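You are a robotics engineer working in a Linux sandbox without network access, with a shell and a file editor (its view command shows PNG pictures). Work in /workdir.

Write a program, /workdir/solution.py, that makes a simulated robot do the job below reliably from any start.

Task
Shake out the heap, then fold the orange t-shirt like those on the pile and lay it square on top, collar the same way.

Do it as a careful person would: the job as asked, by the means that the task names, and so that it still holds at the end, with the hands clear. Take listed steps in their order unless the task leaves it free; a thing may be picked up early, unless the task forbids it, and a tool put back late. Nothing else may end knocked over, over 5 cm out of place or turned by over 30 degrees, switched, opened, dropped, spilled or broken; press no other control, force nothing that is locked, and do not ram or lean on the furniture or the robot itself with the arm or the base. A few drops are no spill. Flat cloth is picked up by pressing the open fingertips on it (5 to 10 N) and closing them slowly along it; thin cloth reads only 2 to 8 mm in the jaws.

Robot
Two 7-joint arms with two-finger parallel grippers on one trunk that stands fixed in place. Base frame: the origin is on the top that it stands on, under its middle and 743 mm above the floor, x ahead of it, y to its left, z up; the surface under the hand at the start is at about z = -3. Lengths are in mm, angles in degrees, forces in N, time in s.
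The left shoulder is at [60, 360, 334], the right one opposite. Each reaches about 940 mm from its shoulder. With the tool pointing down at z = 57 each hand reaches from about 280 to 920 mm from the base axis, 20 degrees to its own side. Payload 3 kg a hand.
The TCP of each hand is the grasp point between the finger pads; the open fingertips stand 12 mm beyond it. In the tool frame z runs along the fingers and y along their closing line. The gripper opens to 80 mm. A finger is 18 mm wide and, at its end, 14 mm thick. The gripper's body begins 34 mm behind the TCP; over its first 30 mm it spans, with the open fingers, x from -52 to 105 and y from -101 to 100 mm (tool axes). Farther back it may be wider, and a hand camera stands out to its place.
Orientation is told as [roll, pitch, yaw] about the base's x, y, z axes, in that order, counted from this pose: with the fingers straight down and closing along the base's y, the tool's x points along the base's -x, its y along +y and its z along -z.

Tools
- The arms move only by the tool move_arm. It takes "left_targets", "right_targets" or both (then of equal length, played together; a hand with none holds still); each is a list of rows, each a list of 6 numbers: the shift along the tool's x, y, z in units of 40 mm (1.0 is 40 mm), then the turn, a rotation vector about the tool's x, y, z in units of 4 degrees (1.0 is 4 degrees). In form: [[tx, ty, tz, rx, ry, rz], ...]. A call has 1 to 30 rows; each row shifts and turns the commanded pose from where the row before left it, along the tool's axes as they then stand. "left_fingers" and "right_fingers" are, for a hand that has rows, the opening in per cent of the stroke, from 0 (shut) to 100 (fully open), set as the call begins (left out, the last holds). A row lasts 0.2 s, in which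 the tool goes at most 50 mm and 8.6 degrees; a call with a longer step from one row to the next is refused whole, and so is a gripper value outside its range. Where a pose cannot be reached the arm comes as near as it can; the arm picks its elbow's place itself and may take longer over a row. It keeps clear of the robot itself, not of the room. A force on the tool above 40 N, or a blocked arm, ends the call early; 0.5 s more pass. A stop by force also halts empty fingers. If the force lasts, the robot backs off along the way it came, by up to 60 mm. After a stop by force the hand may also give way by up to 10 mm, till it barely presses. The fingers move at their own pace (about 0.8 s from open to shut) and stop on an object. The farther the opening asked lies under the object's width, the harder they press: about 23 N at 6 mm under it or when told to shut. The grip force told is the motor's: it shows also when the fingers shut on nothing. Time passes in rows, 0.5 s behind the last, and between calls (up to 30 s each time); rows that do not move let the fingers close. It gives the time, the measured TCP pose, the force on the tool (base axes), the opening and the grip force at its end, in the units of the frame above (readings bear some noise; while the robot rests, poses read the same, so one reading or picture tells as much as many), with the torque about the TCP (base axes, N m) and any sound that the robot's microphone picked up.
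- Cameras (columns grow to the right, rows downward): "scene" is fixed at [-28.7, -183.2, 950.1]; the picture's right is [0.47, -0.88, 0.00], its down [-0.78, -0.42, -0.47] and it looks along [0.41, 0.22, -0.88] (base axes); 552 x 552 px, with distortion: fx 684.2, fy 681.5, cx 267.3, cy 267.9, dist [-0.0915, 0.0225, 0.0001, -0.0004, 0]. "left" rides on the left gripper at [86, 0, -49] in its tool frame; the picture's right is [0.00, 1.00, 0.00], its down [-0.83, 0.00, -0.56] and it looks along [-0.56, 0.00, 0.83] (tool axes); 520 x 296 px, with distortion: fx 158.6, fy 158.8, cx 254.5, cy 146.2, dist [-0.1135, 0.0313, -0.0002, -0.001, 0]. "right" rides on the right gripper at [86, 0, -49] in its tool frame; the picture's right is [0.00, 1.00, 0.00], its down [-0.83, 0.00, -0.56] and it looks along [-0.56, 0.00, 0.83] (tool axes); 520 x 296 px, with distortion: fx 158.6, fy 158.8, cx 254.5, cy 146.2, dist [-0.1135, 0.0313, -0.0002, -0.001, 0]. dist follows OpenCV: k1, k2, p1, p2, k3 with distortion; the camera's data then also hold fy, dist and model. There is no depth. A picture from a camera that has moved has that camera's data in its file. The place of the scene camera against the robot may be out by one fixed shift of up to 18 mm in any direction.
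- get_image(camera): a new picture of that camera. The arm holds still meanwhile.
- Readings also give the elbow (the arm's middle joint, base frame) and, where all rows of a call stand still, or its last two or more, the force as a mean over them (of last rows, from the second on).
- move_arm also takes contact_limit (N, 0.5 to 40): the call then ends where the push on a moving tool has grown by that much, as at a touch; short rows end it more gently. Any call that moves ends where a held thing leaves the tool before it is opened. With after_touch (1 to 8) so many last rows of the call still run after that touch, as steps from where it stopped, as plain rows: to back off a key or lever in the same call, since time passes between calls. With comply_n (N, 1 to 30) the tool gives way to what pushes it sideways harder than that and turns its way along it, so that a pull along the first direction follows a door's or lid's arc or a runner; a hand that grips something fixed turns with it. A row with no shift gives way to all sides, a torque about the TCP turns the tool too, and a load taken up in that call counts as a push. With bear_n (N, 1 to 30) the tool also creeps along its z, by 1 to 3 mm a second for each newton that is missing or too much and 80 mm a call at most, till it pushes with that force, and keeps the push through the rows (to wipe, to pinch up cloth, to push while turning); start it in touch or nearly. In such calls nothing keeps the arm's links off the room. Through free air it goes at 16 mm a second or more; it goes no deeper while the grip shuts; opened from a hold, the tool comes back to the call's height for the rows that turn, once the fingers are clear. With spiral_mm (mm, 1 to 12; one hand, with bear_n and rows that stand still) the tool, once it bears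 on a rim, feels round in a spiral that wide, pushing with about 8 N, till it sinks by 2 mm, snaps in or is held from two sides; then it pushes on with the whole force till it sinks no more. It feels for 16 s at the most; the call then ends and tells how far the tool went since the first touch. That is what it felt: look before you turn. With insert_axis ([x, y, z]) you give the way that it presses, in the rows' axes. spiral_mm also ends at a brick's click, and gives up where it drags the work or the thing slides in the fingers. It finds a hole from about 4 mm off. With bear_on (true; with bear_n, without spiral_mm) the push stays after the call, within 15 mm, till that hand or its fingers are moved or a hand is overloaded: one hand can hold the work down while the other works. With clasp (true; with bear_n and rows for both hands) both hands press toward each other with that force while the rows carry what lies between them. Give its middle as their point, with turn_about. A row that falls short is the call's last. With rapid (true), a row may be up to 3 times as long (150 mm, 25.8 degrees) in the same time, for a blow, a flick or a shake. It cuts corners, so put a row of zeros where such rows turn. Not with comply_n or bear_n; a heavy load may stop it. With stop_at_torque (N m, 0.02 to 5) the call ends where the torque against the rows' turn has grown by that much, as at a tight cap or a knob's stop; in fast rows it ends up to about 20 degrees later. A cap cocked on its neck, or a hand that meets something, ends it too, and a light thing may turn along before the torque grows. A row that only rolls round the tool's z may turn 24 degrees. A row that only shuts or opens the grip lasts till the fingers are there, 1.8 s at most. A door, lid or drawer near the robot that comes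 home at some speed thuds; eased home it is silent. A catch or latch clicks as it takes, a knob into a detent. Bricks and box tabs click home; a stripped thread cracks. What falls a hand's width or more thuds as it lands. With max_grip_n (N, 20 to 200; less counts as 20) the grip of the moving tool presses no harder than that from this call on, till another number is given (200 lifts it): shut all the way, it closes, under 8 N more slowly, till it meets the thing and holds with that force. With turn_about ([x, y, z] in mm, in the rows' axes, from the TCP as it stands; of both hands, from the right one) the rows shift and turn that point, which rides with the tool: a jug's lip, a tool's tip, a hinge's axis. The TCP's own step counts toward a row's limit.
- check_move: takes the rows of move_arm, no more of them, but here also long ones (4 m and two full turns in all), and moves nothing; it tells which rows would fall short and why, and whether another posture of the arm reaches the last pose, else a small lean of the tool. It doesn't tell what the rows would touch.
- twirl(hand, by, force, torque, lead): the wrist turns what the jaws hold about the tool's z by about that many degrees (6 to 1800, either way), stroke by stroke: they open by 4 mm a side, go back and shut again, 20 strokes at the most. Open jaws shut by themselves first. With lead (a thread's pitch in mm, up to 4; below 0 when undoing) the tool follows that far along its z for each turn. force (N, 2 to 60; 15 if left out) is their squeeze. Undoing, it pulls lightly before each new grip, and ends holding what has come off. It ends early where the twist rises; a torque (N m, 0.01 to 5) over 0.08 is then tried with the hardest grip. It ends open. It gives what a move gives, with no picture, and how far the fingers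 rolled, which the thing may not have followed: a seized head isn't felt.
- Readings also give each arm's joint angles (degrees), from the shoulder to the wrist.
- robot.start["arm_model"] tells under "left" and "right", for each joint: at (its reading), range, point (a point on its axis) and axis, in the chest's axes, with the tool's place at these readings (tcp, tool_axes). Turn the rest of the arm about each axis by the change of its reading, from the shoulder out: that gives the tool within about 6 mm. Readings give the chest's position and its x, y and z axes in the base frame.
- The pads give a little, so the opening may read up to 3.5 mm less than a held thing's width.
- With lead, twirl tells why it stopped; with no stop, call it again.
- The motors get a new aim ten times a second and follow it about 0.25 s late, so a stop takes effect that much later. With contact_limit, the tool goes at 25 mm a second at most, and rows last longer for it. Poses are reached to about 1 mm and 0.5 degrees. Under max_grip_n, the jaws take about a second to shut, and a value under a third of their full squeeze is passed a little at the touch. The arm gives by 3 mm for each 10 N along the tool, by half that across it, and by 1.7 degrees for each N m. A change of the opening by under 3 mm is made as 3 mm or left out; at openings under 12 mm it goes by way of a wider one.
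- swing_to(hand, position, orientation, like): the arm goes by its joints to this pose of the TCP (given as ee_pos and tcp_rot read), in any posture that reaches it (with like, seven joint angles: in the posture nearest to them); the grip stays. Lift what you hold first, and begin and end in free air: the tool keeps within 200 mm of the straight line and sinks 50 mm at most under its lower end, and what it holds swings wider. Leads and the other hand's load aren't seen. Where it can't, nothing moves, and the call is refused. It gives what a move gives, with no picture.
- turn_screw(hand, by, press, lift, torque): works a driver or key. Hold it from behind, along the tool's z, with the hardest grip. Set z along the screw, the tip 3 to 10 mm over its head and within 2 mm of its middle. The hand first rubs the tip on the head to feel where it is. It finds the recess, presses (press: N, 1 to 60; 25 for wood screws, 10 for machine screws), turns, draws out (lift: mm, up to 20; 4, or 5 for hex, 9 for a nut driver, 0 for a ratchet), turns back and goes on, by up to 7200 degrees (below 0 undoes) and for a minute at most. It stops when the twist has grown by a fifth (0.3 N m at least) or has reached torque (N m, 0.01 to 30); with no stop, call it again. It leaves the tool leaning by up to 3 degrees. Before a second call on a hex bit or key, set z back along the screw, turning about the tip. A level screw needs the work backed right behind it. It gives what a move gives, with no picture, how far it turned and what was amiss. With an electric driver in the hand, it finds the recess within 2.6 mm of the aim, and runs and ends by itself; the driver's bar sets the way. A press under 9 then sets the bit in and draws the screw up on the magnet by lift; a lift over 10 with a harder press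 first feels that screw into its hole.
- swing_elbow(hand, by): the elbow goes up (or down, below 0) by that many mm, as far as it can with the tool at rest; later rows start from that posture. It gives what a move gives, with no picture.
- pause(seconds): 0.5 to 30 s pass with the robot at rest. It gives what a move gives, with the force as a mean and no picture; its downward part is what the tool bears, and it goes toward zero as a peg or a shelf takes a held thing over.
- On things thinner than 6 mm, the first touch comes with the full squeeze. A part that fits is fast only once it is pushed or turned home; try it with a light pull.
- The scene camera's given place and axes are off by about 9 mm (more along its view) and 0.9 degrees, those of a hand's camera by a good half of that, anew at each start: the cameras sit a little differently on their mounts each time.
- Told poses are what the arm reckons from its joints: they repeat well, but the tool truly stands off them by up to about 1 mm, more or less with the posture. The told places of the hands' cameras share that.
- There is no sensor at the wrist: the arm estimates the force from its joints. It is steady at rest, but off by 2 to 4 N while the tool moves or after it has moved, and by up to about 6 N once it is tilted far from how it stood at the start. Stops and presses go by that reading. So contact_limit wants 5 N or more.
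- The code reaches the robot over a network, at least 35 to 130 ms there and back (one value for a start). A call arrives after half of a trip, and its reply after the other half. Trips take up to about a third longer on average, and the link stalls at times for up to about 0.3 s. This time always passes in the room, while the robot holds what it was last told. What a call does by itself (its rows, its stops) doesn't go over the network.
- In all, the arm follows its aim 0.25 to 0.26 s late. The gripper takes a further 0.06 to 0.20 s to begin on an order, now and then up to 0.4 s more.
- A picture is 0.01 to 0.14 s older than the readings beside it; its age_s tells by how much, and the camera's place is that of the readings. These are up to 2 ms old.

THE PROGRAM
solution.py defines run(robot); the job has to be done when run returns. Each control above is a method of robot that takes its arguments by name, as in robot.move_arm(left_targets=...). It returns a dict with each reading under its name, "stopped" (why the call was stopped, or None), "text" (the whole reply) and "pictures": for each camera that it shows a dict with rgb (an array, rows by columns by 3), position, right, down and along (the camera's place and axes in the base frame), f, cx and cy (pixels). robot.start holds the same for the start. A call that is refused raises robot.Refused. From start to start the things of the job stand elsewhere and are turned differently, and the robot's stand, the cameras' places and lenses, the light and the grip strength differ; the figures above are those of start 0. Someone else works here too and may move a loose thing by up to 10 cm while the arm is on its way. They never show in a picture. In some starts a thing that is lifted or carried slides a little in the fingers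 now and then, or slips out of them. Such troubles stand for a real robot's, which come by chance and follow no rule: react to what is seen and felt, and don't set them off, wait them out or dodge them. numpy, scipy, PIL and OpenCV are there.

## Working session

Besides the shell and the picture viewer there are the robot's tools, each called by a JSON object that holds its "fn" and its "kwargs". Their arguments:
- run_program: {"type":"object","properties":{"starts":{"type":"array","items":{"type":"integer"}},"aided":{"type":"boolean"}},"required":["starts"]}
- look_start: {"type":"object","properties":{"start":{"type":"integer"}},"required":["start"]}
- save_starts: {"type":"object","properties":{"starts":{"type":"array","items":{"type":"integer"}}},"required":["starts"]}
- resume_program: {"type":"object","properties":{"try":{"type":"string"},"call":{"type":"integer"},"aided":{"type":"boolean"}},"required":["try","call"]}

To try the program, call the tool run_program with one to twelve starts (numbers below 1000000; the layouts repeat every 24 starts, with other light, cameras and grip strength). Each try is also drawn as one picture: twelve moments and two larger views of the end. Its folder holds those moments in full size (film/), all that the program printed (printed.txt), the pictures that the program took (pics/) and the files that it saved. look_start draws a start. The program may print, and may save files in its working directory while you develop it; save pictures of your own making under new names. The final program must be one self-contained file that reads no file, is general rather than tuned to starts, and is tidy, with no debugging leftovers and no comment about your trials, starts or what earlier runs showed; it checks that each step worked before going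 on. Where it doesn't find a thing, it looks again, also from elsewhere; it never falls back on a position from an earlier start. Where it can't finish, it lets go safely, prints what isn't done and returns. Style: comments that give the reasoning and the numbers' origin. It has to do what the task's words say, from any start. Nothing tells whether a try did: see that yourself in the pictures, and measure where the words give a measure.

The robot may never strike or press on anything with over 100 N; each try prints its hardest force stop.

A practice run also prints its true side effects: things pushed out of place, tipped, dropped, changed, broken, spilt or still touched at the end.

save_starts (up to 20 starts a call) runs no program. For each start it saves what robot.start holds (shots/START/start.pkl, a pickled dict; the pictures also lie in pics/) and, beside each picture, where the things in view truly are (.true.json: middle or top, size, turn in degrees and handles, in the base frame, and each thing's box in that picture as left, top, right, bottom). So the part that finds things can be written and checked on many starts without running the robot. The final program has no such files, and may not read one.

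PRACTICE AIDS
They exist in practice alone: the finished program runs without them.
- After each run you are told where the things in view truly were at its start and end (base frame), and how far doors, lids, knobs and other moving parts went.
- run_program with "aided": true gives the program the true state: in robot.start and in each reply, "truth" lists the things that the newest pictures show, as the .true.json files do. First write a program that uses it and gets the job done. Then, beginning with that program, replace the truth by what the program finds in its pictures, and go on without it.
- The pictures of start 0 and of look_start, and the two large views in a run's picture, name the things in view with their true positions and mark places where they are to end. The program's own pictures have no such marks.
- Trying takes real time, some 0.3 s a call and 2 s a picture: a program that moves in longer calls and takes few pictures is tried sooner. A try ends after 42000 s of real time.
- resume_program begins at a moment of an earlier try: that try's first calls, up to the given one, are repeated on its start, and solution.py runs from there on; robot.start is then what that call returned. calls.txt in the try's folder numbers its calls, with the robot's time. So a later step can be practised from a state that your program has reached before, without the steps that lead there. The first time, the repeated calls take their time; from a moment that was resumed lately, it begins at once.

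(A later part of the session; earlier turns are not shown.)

View /workdir/view/a.jpg

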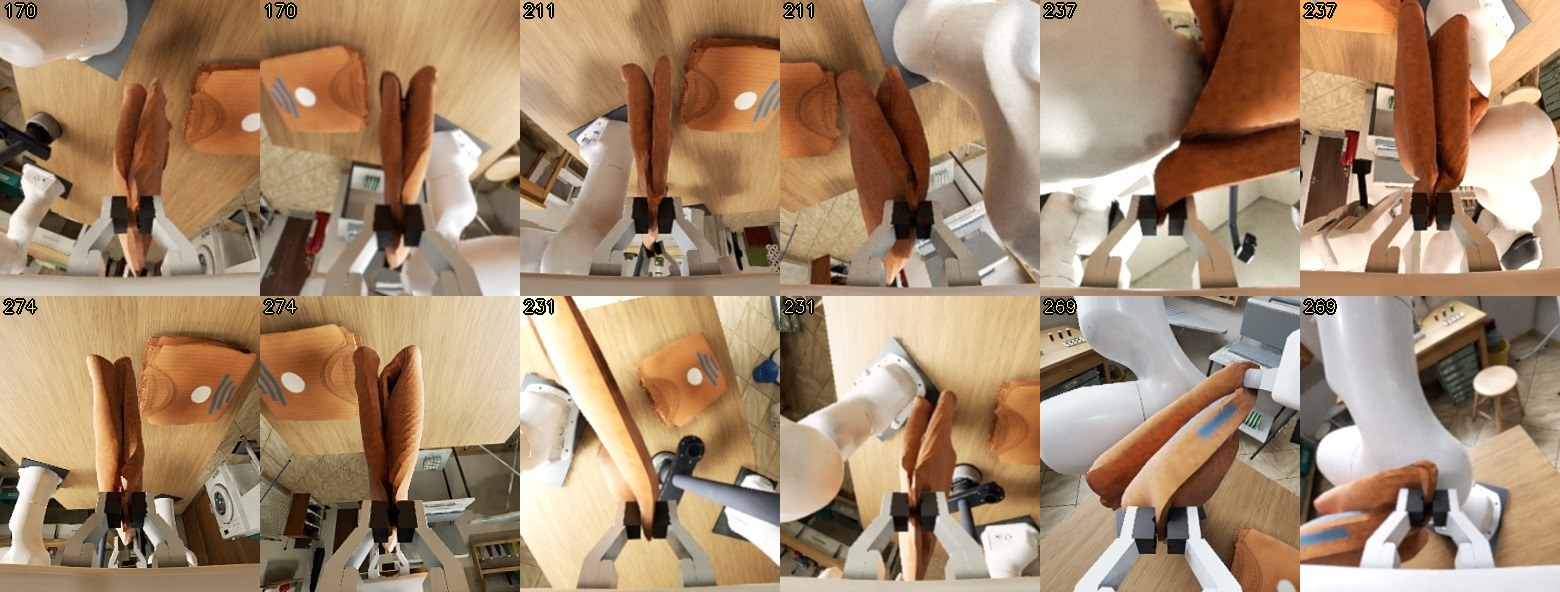

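```bash
cd /workdir && cat > dev/t27.py <<'E'
import sys,re; sys.path.insert(0,'/workdir/dev')
from show import *
import sol; sol.log=lambda *a:0; sol.why=lambda *a:0
def hangroom(room,ways):
    W=list(ways.values()); P=np.array([a*W[0][:,:3]+(1-a)*W[1][:,:3]-d*UP for a in (0,.5,1) for d in (90,150,205)]).swapaxes(0,1); r=np.array([30,40,45.]*3)
    return [np.int32(gap((P,r),(s[0][...,7:,:],s[1][7:]))[2:7]) for s in (arm_shape(h,w)[0] for h,w in ways.items())]+[np.int32(gap((P,r),(MAST_BALLS[:,:3],MAST_BALLS[:,3]))[2:7])]
for dd in sys.argv[1:]:
    T=open(dd+'/log.txt').read(); T=T[:T.index('carry>pinch')]; k=int(re.findall(r'LOOK (\d+)',T)[-1])
    d=loadlook(f'{dd}/look{k:02d}.pkl'); R=Room(d['table'],d['pile']); t=d['truth']['shirt']; m=np.mean(t['corners'],0)[:2]; pk=Frame(m,angle_of(t['neck'][:2]-m))
    s,ways=carry_plans(R,pk,15,-200)[0]; print(dd[-3:],round(s),'pile',np.int32(R.pile.place),'packet',np.int32(pk.place),hangroom(R,ways))
    for h,w in ways.items(): print(h[0],' '.join(','.join(map(str,np.int32(p))) for p in w[[0,2,3,4,5,6,7,8]]))
E
OMP_NUM_THREADS=1 python3 dev/t27.py runs/042_start{237,211,170,269,231}
```

```text
237 -14 pile [299 407 205] packet [ 431 -265  -92] [array([241, 239, 206, -67,  72], dtype=int32), array([157, 138, 244, 233, 241], dtype=int32), array([354, 365, 209, 238, 353], dtype=int32)]
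l 352,-149,20,-2,-13,-4 342,-279,183,-2,-16,0 341,-299,316,-4,-15,-8 288,88,343,-74,0,-8 115,418,329,-50,-5,-36 234,474,192,-57,-17,-31 328,519,92,-64,-13,-11 358,533,68,-64,-12,-16
r 521,-157,20,177,-13,4 519,-287,183,177,-15,0 518,-307,316,176,-13,-4 357,-74,343,113,-13,0 191,258,329,118,-23,6 310,314,192,117,-15,1 404,359,92,115,-12,3 434,373,68,114,-16,-2
211 -3 pile [399 371 152] packet [ 441 -244  -87] [array([245, 239, 166,   5, 138], dtype=int32), array([171, 153, 245, 238, 247], dtype=int32), array([355, 366, 247, 346, 363], dtype=int32)]
l 351,-136,20,2,-13,-4 353,-266,183,2,-11,0 354,-286,316,1,-15,-9 301,156,328,-57,-12,0 298,525,322,-118,-14,-4 414,463,192,-118,-11,-1 506,414,92,-117,-12,-5 535,399,68,-117,-12,-15
r 520,-128,20,182,-13,4 530,-258,183,182,-12,0 531,-278,316,181,-13,-4 397,7,328,122,-12,0 215,369,322,71,-5,20 331,307,192,59,-8,3 423,258,92,61,-11,5 452,243,68,62,-12,15
170 -5 pile [447 352 211] packet [ 584 -148 -138] [array([246, 246, 246,  37, 165], dtype=int32), array([248, 248, 246, 244, 243], dtype=int32), array([433, 412, 294, 285, 421], dtype=int32)]
l 613,-11,20,-48,-13,-4 512,-93,183,-48,-11,0 497,-107,316,-48,-10,-1 371,115,337,-55,-8,-4 245,337,326,-61,-1,-14 361,401,192,-61,-5,-9 452,451,92,-61,-9,-8 481,466,68,-61,-11,-16
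r 724,-138,20,131,-13,4 628,-227,183,131,-12,0 613,-240,316,131,-12,0 472,-29,337,124,-12,0 330,182,326,118,-12,-1 446,245,192,119,-12,-3 538,296,92,121,-12,-3 566,311,68,124,-13,-14
269 -22 pile [-210  -64  321] packet [510 -21 -44] [array([246, 247, 104,  53, 184], dtype=int32), array([248, 248, 247, 238, 232], dtype=int32), array([383, 391, 183,  78,  -3], dtype=int32)]
r 371,-2,20,45,-12,-4 460,-96,183,45,-11,0 474,-110,316,44,-11,-2 166,-165,434,31,-7,-10 -115,-267,375,45,-9,-13 -208,-174,192,49,-23,-11 -255,-128,144,46,-16,-9 -306,-78,68,45,-18,-21
l 490,117,20,45,12,-4 585,29,183,45,12,0 599,15,316,45,12,0 314,-68,434,32,12,1 9,-141,375,34,20,11 -84,-48,192,12,7,56 -130,-2,144,15,21,68 -84,-48,242,10,6,60
231 -23 pile [-258  -55  326] packet [584   5 -42] [array([245, 247, 119,  76, 209], dtype=int32), array([248, 248, 249, 241, 223], dtype=int32), array([454, 462, 201,  72,   3], dtype=int32)]
r 444,18,20,47,-12,-4 537,-72,183,47,-11,0 552,-85,316,47,-10,-1 199,-165,432,43,-1,-10 -148,-261,374,46,-7,-12 -241,-167,192,48,-17,-3 -286,-122,146,45,-12,-5 -338,-70,68,44,-12,-14
l 558,142,20,47,12,-4 657,58,183,47,11,0 672,44,316,48,11,0 323,-38,432,47,8,2 -22,-136,374,30,16,21 -115,-42,192,17,17,58 -160,2,146,23,38,75 -115,-42,242,15,17,62
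```

```bash
cd /workdir && wc src/*.py dev/hook.py dev/h2.py && cat src/40_plan.py
```

```text
   135    479   4237 src/10_base.py
   335   2296  17737 src/20_arms.py
   225   1525  11395 src/30_vision.py
   188   1032   9303 src/35_shirt.py
   545   4143  30785 src/40_plan.py
   442   2504  23113 src/50_job.py
    65    234   3682 dev/hook.py
    40    100   2059 dev/h2.py
  1975  12313 102311 total
# ---------------------------------------------------------------- where there is room

# Plans count heights from the table. A "hold" is a pair of poses, left and right of a heading;
# a "place" is a frame as [x, y, angle]; a "merit" is the least room that is left, in mm.
AMPLE = 30                        # more room than this is no better
FINGER_SPAN = 56                  # between the middles of the fingers, opened for a pinch
ON_TABLE = FINGERTIP + 2          # the TCP's height in a pinch
STEP_OFF = 35                     # opening fingers step ahead, or the rear one pushes the cloth back
ROBOT_FEET = (box(-100, 135, 275, 445), box(-100, 135, -445, -275), 52 * heading(np.arange(0, 360, 30)))
FOOT_PLATES = (box(-110, 160, 260, 460), box(-110, 160, -460, -260))      # thin: cloth may lie on them


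def hold(points, z, angle, tilt=0):
    """Poses for two hands at points to the left and right of a heading, closing along it.

    The cameras point away from each other. A positive tilt points the fingertips ahead.
    """
    sides = np.array([1, -1])
    z, angle, tilt = (np.asarray(v, float)[..., None] for v in (z, angle, tilt))
    span = norm(np.diff(points, axis=-2))
    # Hands that are close lean apart, to make room for the wrists.
    return pose(points, z, angle - 90 * sides, np.interp(span, (0, 1, 170, 270), (0, -13, -13, 0)), tilt * sides)


def pinch_at(left, right):
    """A series of one hold, on the table, closing across the line between its points."""
    points = np.array([left, right], float)
    return hold(points, ON_TABLE, angle_of(points[0] - points[1]) - 90)[None]


def abreast(middle, angle, span):
    half = left_of(heading(angle)) * np.asarray(span)[..., None] / 2
    return np.stack([middle + half, middle - half], -2)


def in_places(local, places):
    """Points or poses of a local frame in the base frame, for each place of that frame."""
    places = places.reshape(places.shape[:-1] + (1,) * (local.ndim - 1) + (3,))
    ahead = heading(places[..., 2])
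    xy = places[..., :2] + local[..., :1] * ahead + local[..., 1:2] * left_of(ahead)
    if local.shape[-1] == 2:
        return xy
    return pose(xy, local[..., 2], local[..., 3] + places[..., 2], local[..., 4], local[..., 5])


def ranked(plans, least_score):
    return sorted([plan for plan in plans if plan[0] > least_score], key=lambda plan: -plan[0])


def probes_of(outline):
    edge = outline_points(outline, 30)
    return np.vstack([outline, edge, (edge[::2] + edge.mean(0)) / 2])


def best_places(rate, fresh):
    """Search about the given places for the best ones at each heading; gives their merits too."""
    dice = np.random.default_rng(0)
    places, merits = np.zeros((0, 3)), np.zeros(0)
    for spread in (30, 15, 8, 0):
        places, merits = np.vstack([places, fresh]), np.append(merits, rate(fresh))
        order, sector = np.argsort(-merits), places[:, 2] % 360 // 10
        keep = np.concatenate([order[sector[order] == k][:6] for k in range(36)])
        keep = keep[merits[keep] > merits.max() - 70]
        places, merits = places[keep], merits[keep]
        fresh = dice.choice(places, 600) + spread * dice.normal(size=(600, 3)) * [1, 1, 0.3]
    return places, merits


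class Room:
    """Where on the table cloth can lie and be pinched."""

    def __init__(self, table, pile):
        grid = self.grid = Grid(table.origin, 790, 8)
        on_table = depth_in_box(table.to_local(grid.xy), TABLE_SIZE)
        from_robot = -grid.depth_in(grid.fill(*ROBOT_FEET))
        from_things = np.minimum(from_robot, -grid.depth_in(grid.fill(pile.to_base(PILE_OUTLINE))))
        self.pile, self.before_pile = pile, pile.moved((PILE_SIZE[0] + 55, 0))
        self.on_table, self.from_robot = on_table, from_robot
        # The open shirt stays before the mast: it doesn't fit between that and an arm's foot.
        self.for_cloth = np.float32(np.min([AMPLE * (1 + on_table / OVERHANG), 1.5 * from_things, grid.xy[..., 0] + 20], 0))
        self.for_packet = np.minimum(on_table + OVERHANG / 2, from_robot)
        # No lean of the hand makes room for a fingertip, so that counts double.
        self.for_finger = 2 * np.min([on_table - 6, from_things - 18, -grid.depth_in(grid.fill(*FOOT_PLATES)) - 10], 0)

    def fingers(self, poses):
        return self.grid.sample(self.for_finger, abreast(poses[..., :2], poses[..., 3], FINGER_SPAN)).min(-1)

    def grip(self, cloth, point, depth):
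        """The place nearest to a point that lies so deep in the cloth, with room to pinch."""
        places = cloth.grid.xy[cloth.depth >= min(depth, cloth.depth.max())]
        cramped = np.maximum(0.8 * FINGER_SPAN - self.grid.sample(self.for_finger, places), 0)
        return places[(norm(places - point) + cramped).argmin()]

    def floor(self, xy):
        return PILE_HEIGHT * (depth_in_box(self.pile.to_local(xy), PILE_SIZE) > -15)

    def over_pile(self, poses):
        """How far a hand's body keeps from the pile. Heights are better known, so they count more."""
        corners = underside(poses)
        beside = -depth_in_box(self.pile.to_local(corners[..., :2]), PILE_SIZE) - 30
        top = PILE_HEIGHT + np.interp(poses[..., 2:3], (25, 60), (2, PACKET_THICKNESS))
        return np.maximum(beside, 4 * (corners[..., 2] - top)).min(-1)

    def keeps_off(self, way):
        """Whether the hand stays off the pile, and its fingertips off any edge."""
        return self.over_pile(way).min() > -12 and (way[0, 2] > PILE_HEIGHT or self.fingers(way[0]) > -22)

    def margin(self, ways):
        *own, between = clearances(ways)      # the hands can still lean away from each other
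        return least([*own, np.maximum(between, between / 2), *map(self.over_pile, ways.values())])

    def roomier(self, hand, way, may_turn):
        """A hand's way with its camera on the side on which it has more room."""
        options = leaned(hand, unwound(hand, np.array([way, turned_round(way)])))
        room = least(own_clearances(*arm_shape(hand, options)) + [self.over_pile(options)])
        turn = may_turn & (np.minimum(room[1], AMPLE) > room[0] + 5)
        return np.where(turn[..., None, None], options[1], options[0])

    def manned(self, holds):
        """The ways for each choice of hands that could go through a series of holds.

        Holds whose two points coincide are for one hand. Hands that are close together have no
        room for a camera between them.
        """
        span = norm(holds[..., 0, :2] - holds[..., 1, :2]).min(-1)
        crews = (HANDS, HANDS[::-1]) if span.any() else (HANDS[:1], HANDS[1:])
        return [{hand: self.roomier(hand, holds[..., side, :], (span == 0) | (span > 290))
                 for side, hand in enumerate(crew)} for crew in crews]

    def lying(self, outline, places):
        return self.grid.sample(self.for_cloth, in_places(probes_of(outline), places)).min(-1)

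    def holding(self, holds, places):
        holds = in_places(holds, places)
        reach = np.max([self.margin(ways) for ways in self.manned(holds)], axis=0)
        return np.minimum(self.fingers(holds[..., 0, :, :]).min(-1), reach)

    def places(self, outline, later):
        """The best places to lay an outline in; later(places) rates what is to be done there."""
        grid, angles, rooms = self.grid, np.arange(0, 360, 10), []
        for angle in angles:
            cells = np.int32(np.round(Frame((0, 0), angle).to_base(probes_of(outline)) / grid.cell))
            kernel = np.zeros((2 * abs(cells).max() + 1,) * 2, np.uint8)
            kernel[tuple(cells.T + abs(cells).max())] = 1
            rooms.append(cv2.erode(self.for_cloth, kernel, borderValue=-999))
        turn, row, column = np.nonzero(rooms > np.minimum(np.max(rooms) - 50, 0))
        roomy = np.random.default_rng(0).permutation(np.column_stack([grid.xy[row, column], angles[turn]]))

        def rate(places):
            merits = np.minimum([self.lying(outline, places), later(places)], AMPLE)
            return 0.8 * merits.min(0) + 0.2 * merits.max(0)

        return best_places(rate, roomy[:1500])


def descend(misses, start, lowest, highest):
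    """Least squares by damped Newton steps, for a function that rates many trials at once."""
    best, units, stalls = start[None], np.eye(len(start)), 0
    for _ in range(40):
        # Where two clearances are equally tight, only a wide probe shows the way between them.
        here, probe = misses(best)[0], (0.3, 2, 7)[stalls]
        slopes = (misses(best + probe * units) - (misses(best - probe * units) if stalls else here)) / (probe * (1 + bool(stalls)))
        slopes[(np.clip(best - slopes @ here, lowest, highest) == best)[0]] = 0
        steps = [np.linalg.solve(slopes @ slopes.T + damping * units, slopes @ here) for damping in np.logspace(-4, 1, 11)]
        trials = np.clip(best - steps, lowest, highest)
        costs = norm(misses(trials))
        if costs.min() < norm(here) - 0.05:
            best, stalls = trials[[costs.argmin()]], 0
        elif (stalls := stalls + 1) > 2 or norm(here) < 4:
            break
    return best


def eased(room, course, numbers=(), wanted=AMPLE / 2):
    """A scored plan whose hands lean and turn a little, so that the arms have the room wanted.

    course(numbers) gives the ways and the costs of those numbers; each number is given as
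    (first guess, lowest, highest).
    """
    guess, lowest, highest = np.reshape(numbers, (-1, 3)).T
    course = functools.lru_cache(course)
    first, _ = course(tuple(guess))
    plain = np.array(list(first.values()))
    # An arm that reaches past the mast to the other side has to stay before it, and leans that way.
    passing = [hand for hand, way in first.items() if way[0, 0] > 0 > SIDE[hand] * room.pile.origin[1]]
    leans = np.array([(through_gap if hand in passing else leaned)(hand, way) - way for hand, way in first.items()])[..., 3:]
    # Where the hand presses, both fingertips have to be down and to close the right way.
    presses = plain[..., 2] - room.floor(plain[..., :2]) < ON_TABLE + 7
    prices = np.where(presses[..., None], (1 / 4, 1 / 16, 0), (1 / 12, 1 / 16, 1 / 16))
    leans[prices == 0] = 0

    def leaning(trials):
        ways, costs = zip(*(course(tuple(trial[:len(guess)])) for trial in trials))
        ways = np.array([list(each.values()) for each in ways])
        tilts = trials[:, len(guess):].reshape(-1, *leans.shape)
        ways[..., 3:] += tilts
        return dict(zip(first, np.swapaxes(ways, 0, 1))), [np.array(costs), tilts * prices, np.diff(tilts, axis=2) / 16]

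    def shortfalls(trials):
        ways, costs = leaning(trials)
        ways = {hand: along_way(way, np.arange(3 * way.shape[1] - 2) / 3) for hand, way in ways.items()}
        rooms = [clearance - wanted for clearance in clearances(ways)]
        for hand, way in ways.items():
            rooms += [room.over_pile(way), 4 * (underside(way)[..., 2].min(-1) - PACKET_THICKNESS)]
            if hand in passing:
                rooms.append(8 * (SIDE[hand] * bearing(hand, elbow_and_wrist(hand, way)[1]) + 100))
        costs += [np.minimum(left, 0) / 2 for left in np.broadcast_arrays(*rooms)]
        return np.hstack([cost.reshape(len(cost), -1) for cost in costs])

    best = descend(shortfalls, np.append(guess, leans), np.append(lowest, np.where(prices, -80, 0)),
                   np.append(highest, np.where(prices, 80, 0)))
    log('eased', round(-norm(shortfalls(best))[0]), best[0, :len(guess)], list(first), abs(best)[0, len(guess):].reshape(-1, 3).max(0), why(room, part(leaning(best)[0], 0)))
    return -norm(shortfalls(best))[0], part(leaning(best)[0], 0)


# ---------------------------------------------------------------- plans for shaking out

DRAG = 40                         # hanging cloth is dragged so far as it is laid, to draw it out
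HANGING = 6                       # the pose of a lay's way at which the cloth hangs free
NEARLY_FLAT = 0.8 * FLAT.area
DIAGONAL = 545                    # from a grip at a cuff to the hem's far corner


def lay_plans(room, points, angle, middle, length, width, places, merits, lead=0):
    """Scored ways that take the cloth up at one or two points, let it hang and lay it down.

    A place is where the hands let go, a width apart, and the heading on which they get there.
    The left point leads: it hangs so much higher and is laid so much farther; the right one lags.
    """
    start = points.mean(0)
    hang = places[:, :2] - (length + DRAG) * heading(places[:, 2])
    # It is first peeled up toward its own middle, so that it isn't dragged over anything.
    carried = np.array([0, 0, 0, 0.25, 0.5, 0.75, 1, 1, 1, 1, 1, 1, 1])
    laid = np.array([0, 0.5, 0.85, 1, 1 + STEP_OFF / (length + DRAG)])
    xy = (start + middle) / 2 + carried[:, None] * (hang - (start + middle) / 2)[:, None]
    xy[:, :2] = start
    xy[:, -5:] += laid[:, None] * (places[:, :2] - hang)[:, None]
    top = length + PILE_HEIGHT + 25
    z = [ON_TABLE, 55, *top * np.array([0.55, 0.8, 0.95, 1, 1, 1]), *np.interp(laid, (0, 1), (length + 15, 23))]
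    spans = np.where(np.arange(len(z)) <= HANGING, norm(points[0] - points[-1]), width)
    plans = []
    for turn in ((places[:, 2] - angle) % 360 - extra for extra in (0, 360)):
        angles = angle + carried * turn[:, None]
        holds = hold(abreast(xy, angles, spans), z, angles)
        holds[:, 3:-2, :, 2] += lead * MIRROR
        holds[:, -2:, :, :2] += lead * MIRROR[:, None] * heading(angles[:, -2:, None])
        for ways in room.manned(holds):
            at_pinch = min(room.margin(part(ways, np.s_[0, :1])), *room.fingers(holds[0, 0]))
            if at_pinch > -30:
                reach = room.margin({hand: way[:, 2:] for hand, way in ways.items()})
                scores = np.minimum(merits, reach + 5) + np.minimum(np.maximum(merits, reach), 0) + min(at_pinch, 10) - abs(turn) / 20
                plans += [(scores[k], {hand: way[k] for hand, way in ways.items()})
                          for k in np.argsort(-scores)[:3] if reach[k] > -50]
    return plans


def plans_by_tip(room, cloth, tips):
    """Hung from one point, the shirt is drawn into a strip whose far end is a corner."""
    places = room.places(box(-DIAGONAL, 20, -100, 100), lambda places: np.min(
        [room.holding(pinch_at((0, 0), (-490, y)), places) for y in (-70, 70)], axis=0))
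    for tip in tips:
        yield [(score - abs(askew) / 2, ways) for askew in (0, -45, 45, 90) for score, ways in
               lay_plans(room, room.grip(cloth, tip, 16)[None], angle_of(tip - cloth.middle) + 90 + askew,
                         cloth.middle, DIAGONAL - 15, 0, *places)]


def plans_by_ends(room, cloth):
    """Drawn taut between two corners, the shirt hangs flat but for one fold."""
< truncated lines 279-293 >
...(("shoulder", 1), ("shoulder", -1), 0, 45),
         (("hem", 1), ("cuff", 1), 95, 0), (("cuff", -1), ("hem", -1), -95, 0))


def plans_by_edge(room, cloth, lie, held):
    """Hung from both ends of an edge, the shirt comes to lie flat; it is to lie on its front."""
    def later(places):
        sides = np.minimum(side_fold_merits(room, places), AMPLE)
        again = room.holding(pinch_at(HEM - (-18, 18), (HEM - (-18, 18)) * MIRROR), places)
        return np.maximum(sides.max(0) + np.clip(sides.min(0), -80, 0) / 8, np.minimum(again, 0) - 30)

    frames, merits = room.places(FLAT.outline, later)
    front_up = cloth.shows_print() == (lie.past_fold(PRINT) < 0)
    plans = []
    for *ends, toward, cost in EDGES:
        corners, outward = np.stack([np.array(CORNERS[name]) * (1, side) for name, side in ends], 1)
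        grips = corners - 24 * outward
        # Where the cloth lies doubled, a pinch catches both parts. A small flap is taken at its crease.
        doubled = (lie.overlap(grips) > -15) & (abs(lie.past_fold(grips)) > 25)
        if doubled.any() and cloth.area < NEARLY_FLAT:
            continue
        tips, aims = (np.where(doubled[:, None], lie.frame.to_base(local), lie.place(local)) for local in (corners, grips))
        points = np.array([room.grip(cloth, cloth.corner(tip, unit(tip - aim)) + aim - tip, 14) for tip, aim in zip(tips, aims)])
        cost += np.maximum(norm(points - aims) - 15, 0).sum() / 3
        # The grip that left the shirt like this would do so again.
        cost += 40 * all(any(norm(point - before) < 90 for before in held) for point in points)
        for flips in (False, True):
            pair, lying, turn = (points[::-1], grips[::-1] * MIRROR, -toward) if flips else (points, grips, toward)
            hands = Frame(lying.mean(0), turn)
            lead, half = hands.to_local(lying[0])
            places = np.column_stack([in_places(hands.origin, frames), frames[:, 2] + turn])
            plans += [(score - cost - 50 * (flips != front_up), ways) for score, ways in
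                      lay_plans(room, pair, angle_of(pair[0] - pair[1]) - 90, cloth.middle,
                                -hands.to_local(FLAT.outline)[:, 0].min(), 2 * half + 20, places, merits, lead)]
    return plans


SPOTS = np.array([spot * (1, side) for spot in (HEM, (CUFF + CUFF_LOW) / 2, NECK + (10, 0)) for side in (1, -1)])
SLIGHT_LACK = np.repeat([18, 22, 11], 2)      # at these spots; a pleat below the neck would end up on top
GROSS_LACK = np.repeat([140, 55, 80], 2)      # more than this is a fold, which no stroke draws out


def lack_at_spots(cloth, frame):
    """How far the flat shirt falls short at the hem's corners, the cuffs and, counted from the hem, the neck."""
    spots = SPOTS.copy()
    for neck in spots[-2:]:
        neck[0] += min(cloth.edge_from(frame, (200, neck[1]), (-1, 0))[0], 15)
    return cloth.lack(frame.to_base(spots))


def stroke_plans(room, cloth, frame, spot, lack):
    """One hand presses near the cloth's edge and draws it outward to a spot, by a little more than it lacks."""
    outward = unit(spot - FLAT.middle)
    edge = cloth.edge_from(frame, FLAT.middle, outward)
    start, angle = room.grip(cloth, frame.to_base(edge - 32 * outward), 22), frame.angle + angle_of(outward)
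    plans = []
    for share, across in itertools.product((1, 0.7, 0.4), (90, 0)):
        xy = start + np.outer([0, share * min(lack + 10, 80)], heading(angle))
        holds = hold(abreast(xy, 0, 0), ON_TABLE, [angle + across] * 2)
        if room.fingers(holds).min() > -22:
            plans += [(min(room.margin(ways), 0) + 30 * share + across / 30, ways) for ways in room.manned(holds)]
    return plans


# ---------------------------------------------------------------- plans for folding

SIDE_GRIPS = np.array([[22, HEM[1]], [340, 255]])     # the hem's corner and the cuff
DROP = 11
SIDE_BITE, END_BITE = 24, 30      # the inner finger comes down so far in from the cloth's edge
BESIDE = 10                       # and the outer one so far beside it


def fold_holds(edges, creases, angle, bite, drops):
    """Holds that take two points of the cloth's edge over a crease, toward a heading.

    The fingertips let go at the heights drops, and sweep on to unroll what they have pinched.
    """
    ahead = heading(angle)
    order = np.argsort(-edges @ left_of(ahead))
    radius = ((creases - edges) @ ahead - bite / 4)[order]
    swung = np.array([0, 0, 0.85, 1.15, 1.85, 2, 2])[:, None]
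    along = np.maximum(swung * radius, bite)
    along[0] = (bite - BESIDE) / 2
    along[-1] += bite + 22
    # Tilted ahead, the outer finger reaches the table beside the cloth and gets under its edge.
    holds = hold(edges[order] + along[..., None] * ahead, FINGERTIP, angle, [EDGE_TILT, 5, 0, -5, -10, 0, 5])
    # The path is lower than a circle, so that the flap stays slack and doesn't lift the rest.
    holds[..., 2] += np.take(drops, order) + 0.8 * (1 - abs(swung - 1)) * (radius - bite / 2) + 3 * (swung < 2)
    holds[0, :, 2] = ON_TABLE + 2
    return holds


def side_holds(side, edges, bite):
    """The crease runs a little farther in at the hem, whose flaps open most easily."""
    return fold_holds(edges, np.outer((CREASE - 8, CREASE), (0, side)), -90 * side, bite, (DROP, DROP + 3))


def side_fold(side, cloth, frame, bite):
    return side_holds(side, np.array([cloth.edge_from(frame, (x, 0), (0, side)) for x in SIDE_GRIPS[:, 0]]), bite)


def end_fold(cloth, frame, bite):
    """The collar's half goes over the rest; the crease takes up about 12 mm of it."""
    beside_neck = [cloth.edge_from(frame, (385, 0), (0, side)) - (0, 18 * side) for side in (1, -1)]
    edges = np.array([cloth.edge_from(frame, point, (1, 0)) for point in beside_neck])
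    return fold_holds(edges, (frame.to_local(cloth.edge)[:, 0].max() - PILE_SIZE[0] - 12, 0), 180, bite, (DROP + 8,) * 2)


def side_fold_merits(room, places):
    return np.array([room.holding(side_holds(side, SIDE_GRIPS * (1, side), SIDE_BITE)[::2], places) for side in (1, -1)])


def slide_plans(room, frame, outline, press, later, lead):
    """Scored ways that press on the cloth and slide it, to where later(places) is good enough.

    Cloth that reaches far from the fingers can only be pulled, in the direction lead.
    """
    middle, body = outline.mean(0), np.clip(outline, (-np.inf, -CREASE), (np.inf, CREASE))
    here, shares = frame.place, np.linspace(0, 1, 7)[:, None]

    def paths(places):
        """The cloth turns about its middle."""
        steps = here + shares * (places - here)[:, None]
        middles = in_places(middle, steps)
        steps[..., :2] += middles[:, :1] + shares * (middles[:, -1:] - middles[:, :1]) - middles
        return steps

    def rate(places):
        merits = [later(places), room.lying(outline, paths(places)[:, 2:]).min(-1) + 15,
                  AMPLE + 2 * room.grid.sample(room.on_table, in_places(body, places)).min(-1),
                  room.holding(press, places), np.full(len(places), AMPLE)]
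        moves = frame.to_local(in_places(outline, places)) - outline
        if lead is not None:
            merits.append((moves @ lead - 0.7 * abs(moves @ left_of(lead))).min(-1) + AMPLE)
        return np.min(merits, axis=0) - norm(moves).mean(-1) / 12

    dice = np.random.default_rng(0)
    by_pile = frame.moved(*frame.offset_of(room.before_pile)).place
    places = np.vstack([dice.normal(about, spread, (400, 3)) for about, spread in (
        (here, (30, 30, 8)), (here, (90, 90, 25)), (here, (150, 150, 100)), (by_pile, (30, 30, 8)))])
    places[:, :2] += in_places(middle, here * (0, 0, 1)) - in_places(middle, places * (0, 0, 1))
    places, merits = best_places(rate, places)
    plans = []
    for ways in room.manned(in_places(press[0], paths(places))):
        scores = merits + 2 * np.minimum(room.margin(ways), 0)
        plans += [(scores[k], {hand: way[k] for hand, way in ways.items()}) for k in np.argsort(-scores)[:3]]
    return plans


# ---------------------------------------------------------------- plans for stacking

# The folded shirt, the "packet", is always held at its folded edge, where no layer can escape.
ON_PILE = PILE_HEIGHT + FINGERTIP + 14        # the TCP's height as it lets go over the pile
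SPREADING = 8
OVER_PILE = 5                     # the pose of a carry's way at which the packet hangs by the pile
SPREAD = 97                       # the mean distance of its weight from its middle


def folded_edge(ys, inward):
    return np.array([[inward - PILE_SIZE[0] / 2, y] for y in ys])


def misplacement(packet, pile):
    """How far the packet's worst edge lies from the pile's."""
    return abs(pile.to_local(packet.to_base(PACKET.outline)) - PACKET.outline).max()


def carry_course(room, packet, hands, turned, quitter, numbers):
    """Two hands hang the packet from its corners and lay it on the pile, collar first.

    Where an arm can't follow, it may be laid short, on an arc, to be dragged on afterwards, and
    the quitter may let go at some height. A turned hand has its camera toward the other hand.
    """
    *detour, swerve, lift, short, bend, height = numbers
    arc = short / 160 * np.degrees(bend / 100)
    axle = 2 * SPREAD ** 2 / PILE_SIZE[0]         # a dragged packet follows like a trailer
    goal = room.pile.moved((axle, 0) + short * heading(arc / 2), arc).moved((-axle, 0))
    length = PILE_SIZE[0] - END_BITE / 2
    top = length + PILE_HEIGHT + 45
    turn = wrap(goal.angle - packet.angle)
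    middles = np.vstack([packet.to_base(folded_edge([0], x)) for x in ((END_BITE - BESIDE) / 2, END_BITE, 140, 160)]
                        + [goal.to_base(folded_edge([0], x)) for x in
                           (PILE_SIZE[0] + 40, 152, 0.75 * height + 10, END_BITE / 2, END_BITE / 2 - STEP_OFF)])
    middles = np.insert(middles, 4, middles[3:5].mean(0) + detour, axis=0)
    angles = packet.angle + 180 + np.array([0] * 4 + [turn / 2 + swerve] + [turn] * 5)
    floor = room.floor(middles[1])
    z = [floor + ON_TABLE + 6, floor + 42, floor + 0.75 * length + 12, top, top + lift, top + lift / 2,
         PILE_HEIGHT + 150, PILE_HEIGHT + height, ON_PILE, ON_PILE + 6]
    spans = 2 * (CREASE - 15) + SPREADING * (np.arange(len(z)) > 1)        # the hands part to keep the edge taut
    holds = hold(abreast(middles, angles, spans), z, angles, [-EDGE_TILT, -5, 0, 0, 0, 0, 0, -5, -15, -15])
    ways = {}
    for hand, way, about in zip(hands, np.swapaxes(holds, 0, 1), turned):
        if hand == quitter:
            way[-2:] = raised(way[-4], 50)
        ways[hand] = unwound(hand, turned_round(way) if about else way)
    # The hanging packet has to pass the mast and the arms' feet, and to find room where it lands.
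    sides = abreast(middles[3:7], angles[3:7], PILE_SIZE[1])
    swept = ndimage.zoom(sides, (4, 2, 1), order=1, mode="nearest").reshape(-1, 2)
    rooms = room.grid.sample(room.from_robot, swept) - 15, room.grid.sample(room.for_packet, goal.to_base(PACKET.edge[::3]))
    return ways, np.concatenate([np.minimum(np.concatenate(rooms), 0) / 5, np.array([*detour, 2 * swerve, lift]) / 60,
                                 [short / 8, bend / 25, (height - 50) / 8]])


def carry_plans(room, packet, wanted, least_score):
    """The best few scored ways for the carry, worked out from several first guesses."""
    far_hand = max(HANDS, key=lambda hand: norm(room.pile.origin - SHOULDER[hand][:2]))
    plans = []
    for (quitter, short), turned, hands in itertools.product(
            ((None, 0), (far_hand, 0), (far_hand, 80), (far_hand, 160)), ((0, 0), (0, 1), (1, 0)), (HANDS, HANDS[::-1])):
        numbers = [(0, -300, 300), (0, -300, 300), (0, -80, 80), (120 if quitter else 10, 0, 200), (short, 0, 180),
                   (0, -50, 50), (100 if quitter else 50, 50, 110)]
        course = functools.partial(carry_course, room, packet, hands, turned, quitter)
        ways, _ = course(np.array(numbers)[:, 0])
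        crossed = (ways["left"] - ways["right"])[[0, OVER_PILE], 1].min() < -110
        if not crossed and least(clearances({hand: leaned(hand, way[:1]) for hand, way in ways.items()})) > -25:
            score, ways = eased(room, course, numbers, wanted)
            plans.append((score - 8 * bool(quitter), ways))
            if score > -6:
                break
    return ranked(plans, least_score)[:4]


def dragged(packet, grip, path):
    """The packet's frames as a point of it is drawn along a path; it turns freely about that point."""
    frames = [packet]
    for step, point in zip(np.diff(path, axis=0), path[1:]):
        lever = frames[-1].to_base(grip) - frames[-1].origin
        turn = np.degrees(step @ left_of(lever) / (lever @ lever + SPREAD ** 2))
        frames.append(Frame(point, frames[-1].angle + turn).moved(-grip))
    return frames


def drag_plans(room, packet):
    """One hand drags the packet onto the pile by that point of its folded edge that squares it best."""
    pile, shares = room.pile, np.linspace(0, 1, 9)
    drags = []
    for grip, bow in itertools.product(folded_edge(range(-80, 81, 20), END_BITE / 2), np.linspace(-0.3, 0.3, 21)):
        start, end = packet.to_base(grip), pile.to_base(grip)
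        path = start + np.outer(shares, end - start) + np.outer(bow * np.sin(np.pi * shares), left_of(end - start))
        frames = dragged(packet, grip, path)
        off = misplacement(frames[-1], pile)
        # Cloth can't be pushed, and a packet that meets the pile askew would shove it.
        if (off < min(0.7 * misplacement(packet, pile), 30) and (end - start) @ unit(start - packet.origin) > -4
                and all(abs(wrap(frame.angle - pile.angle)) < 30 for frame in frames)
                and room.grid.sample(room.from_robot, path[:5]).min() > CREASE - 25 - abs(grip[1])):
            drags.append((off + abs(grip[1]) * norm(end - start) / 400 + 10 * abs(bow), path))
    if not drags:
        return []
    _, path = min(drags, key=lambda drag: drag[0])
    distance = norm(path[-1] - path[0])
    # Held lower, the drooping corners would catch on the pile's edge and push it along.
    heights = ON_PILE + np.minimum(np.where(shares < 0.5, 1 / 3, 0.7 * (1 - shares)) * distance, 64)
    return pull_plans(room, path, heights, packet.angle)


def pull_plans(room, path, heights, angle):
    """One hand pinches the folded edge of a packet that lies at an angle, and takes it along a path."""
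    pile, floor = room.pile, room.floor(path[0])
    xy = np.vstack([path[0] + np.outer((-BESIDE / 2, END_BITE / 2), heading(angle)), path, path[-1] - STEP_OFF * pile.x])
    angles = angle + 180 + np.array([0, 0, *np.linspace(0, 1, len(path)), 1]) * wrap(pile.angle - angle)
    holds = hold(abreast(xy, angles, 0), [floor + ON_TABLE + 6, floor + 30, *heights, ON_PILE + 6], angles,
                 [-EDGE_TILT, -5] + [0] * (len(path) - 1) + [-10, -10])
    return [(room.margin(ways), ways) for ways in room.manned(holds)]
```

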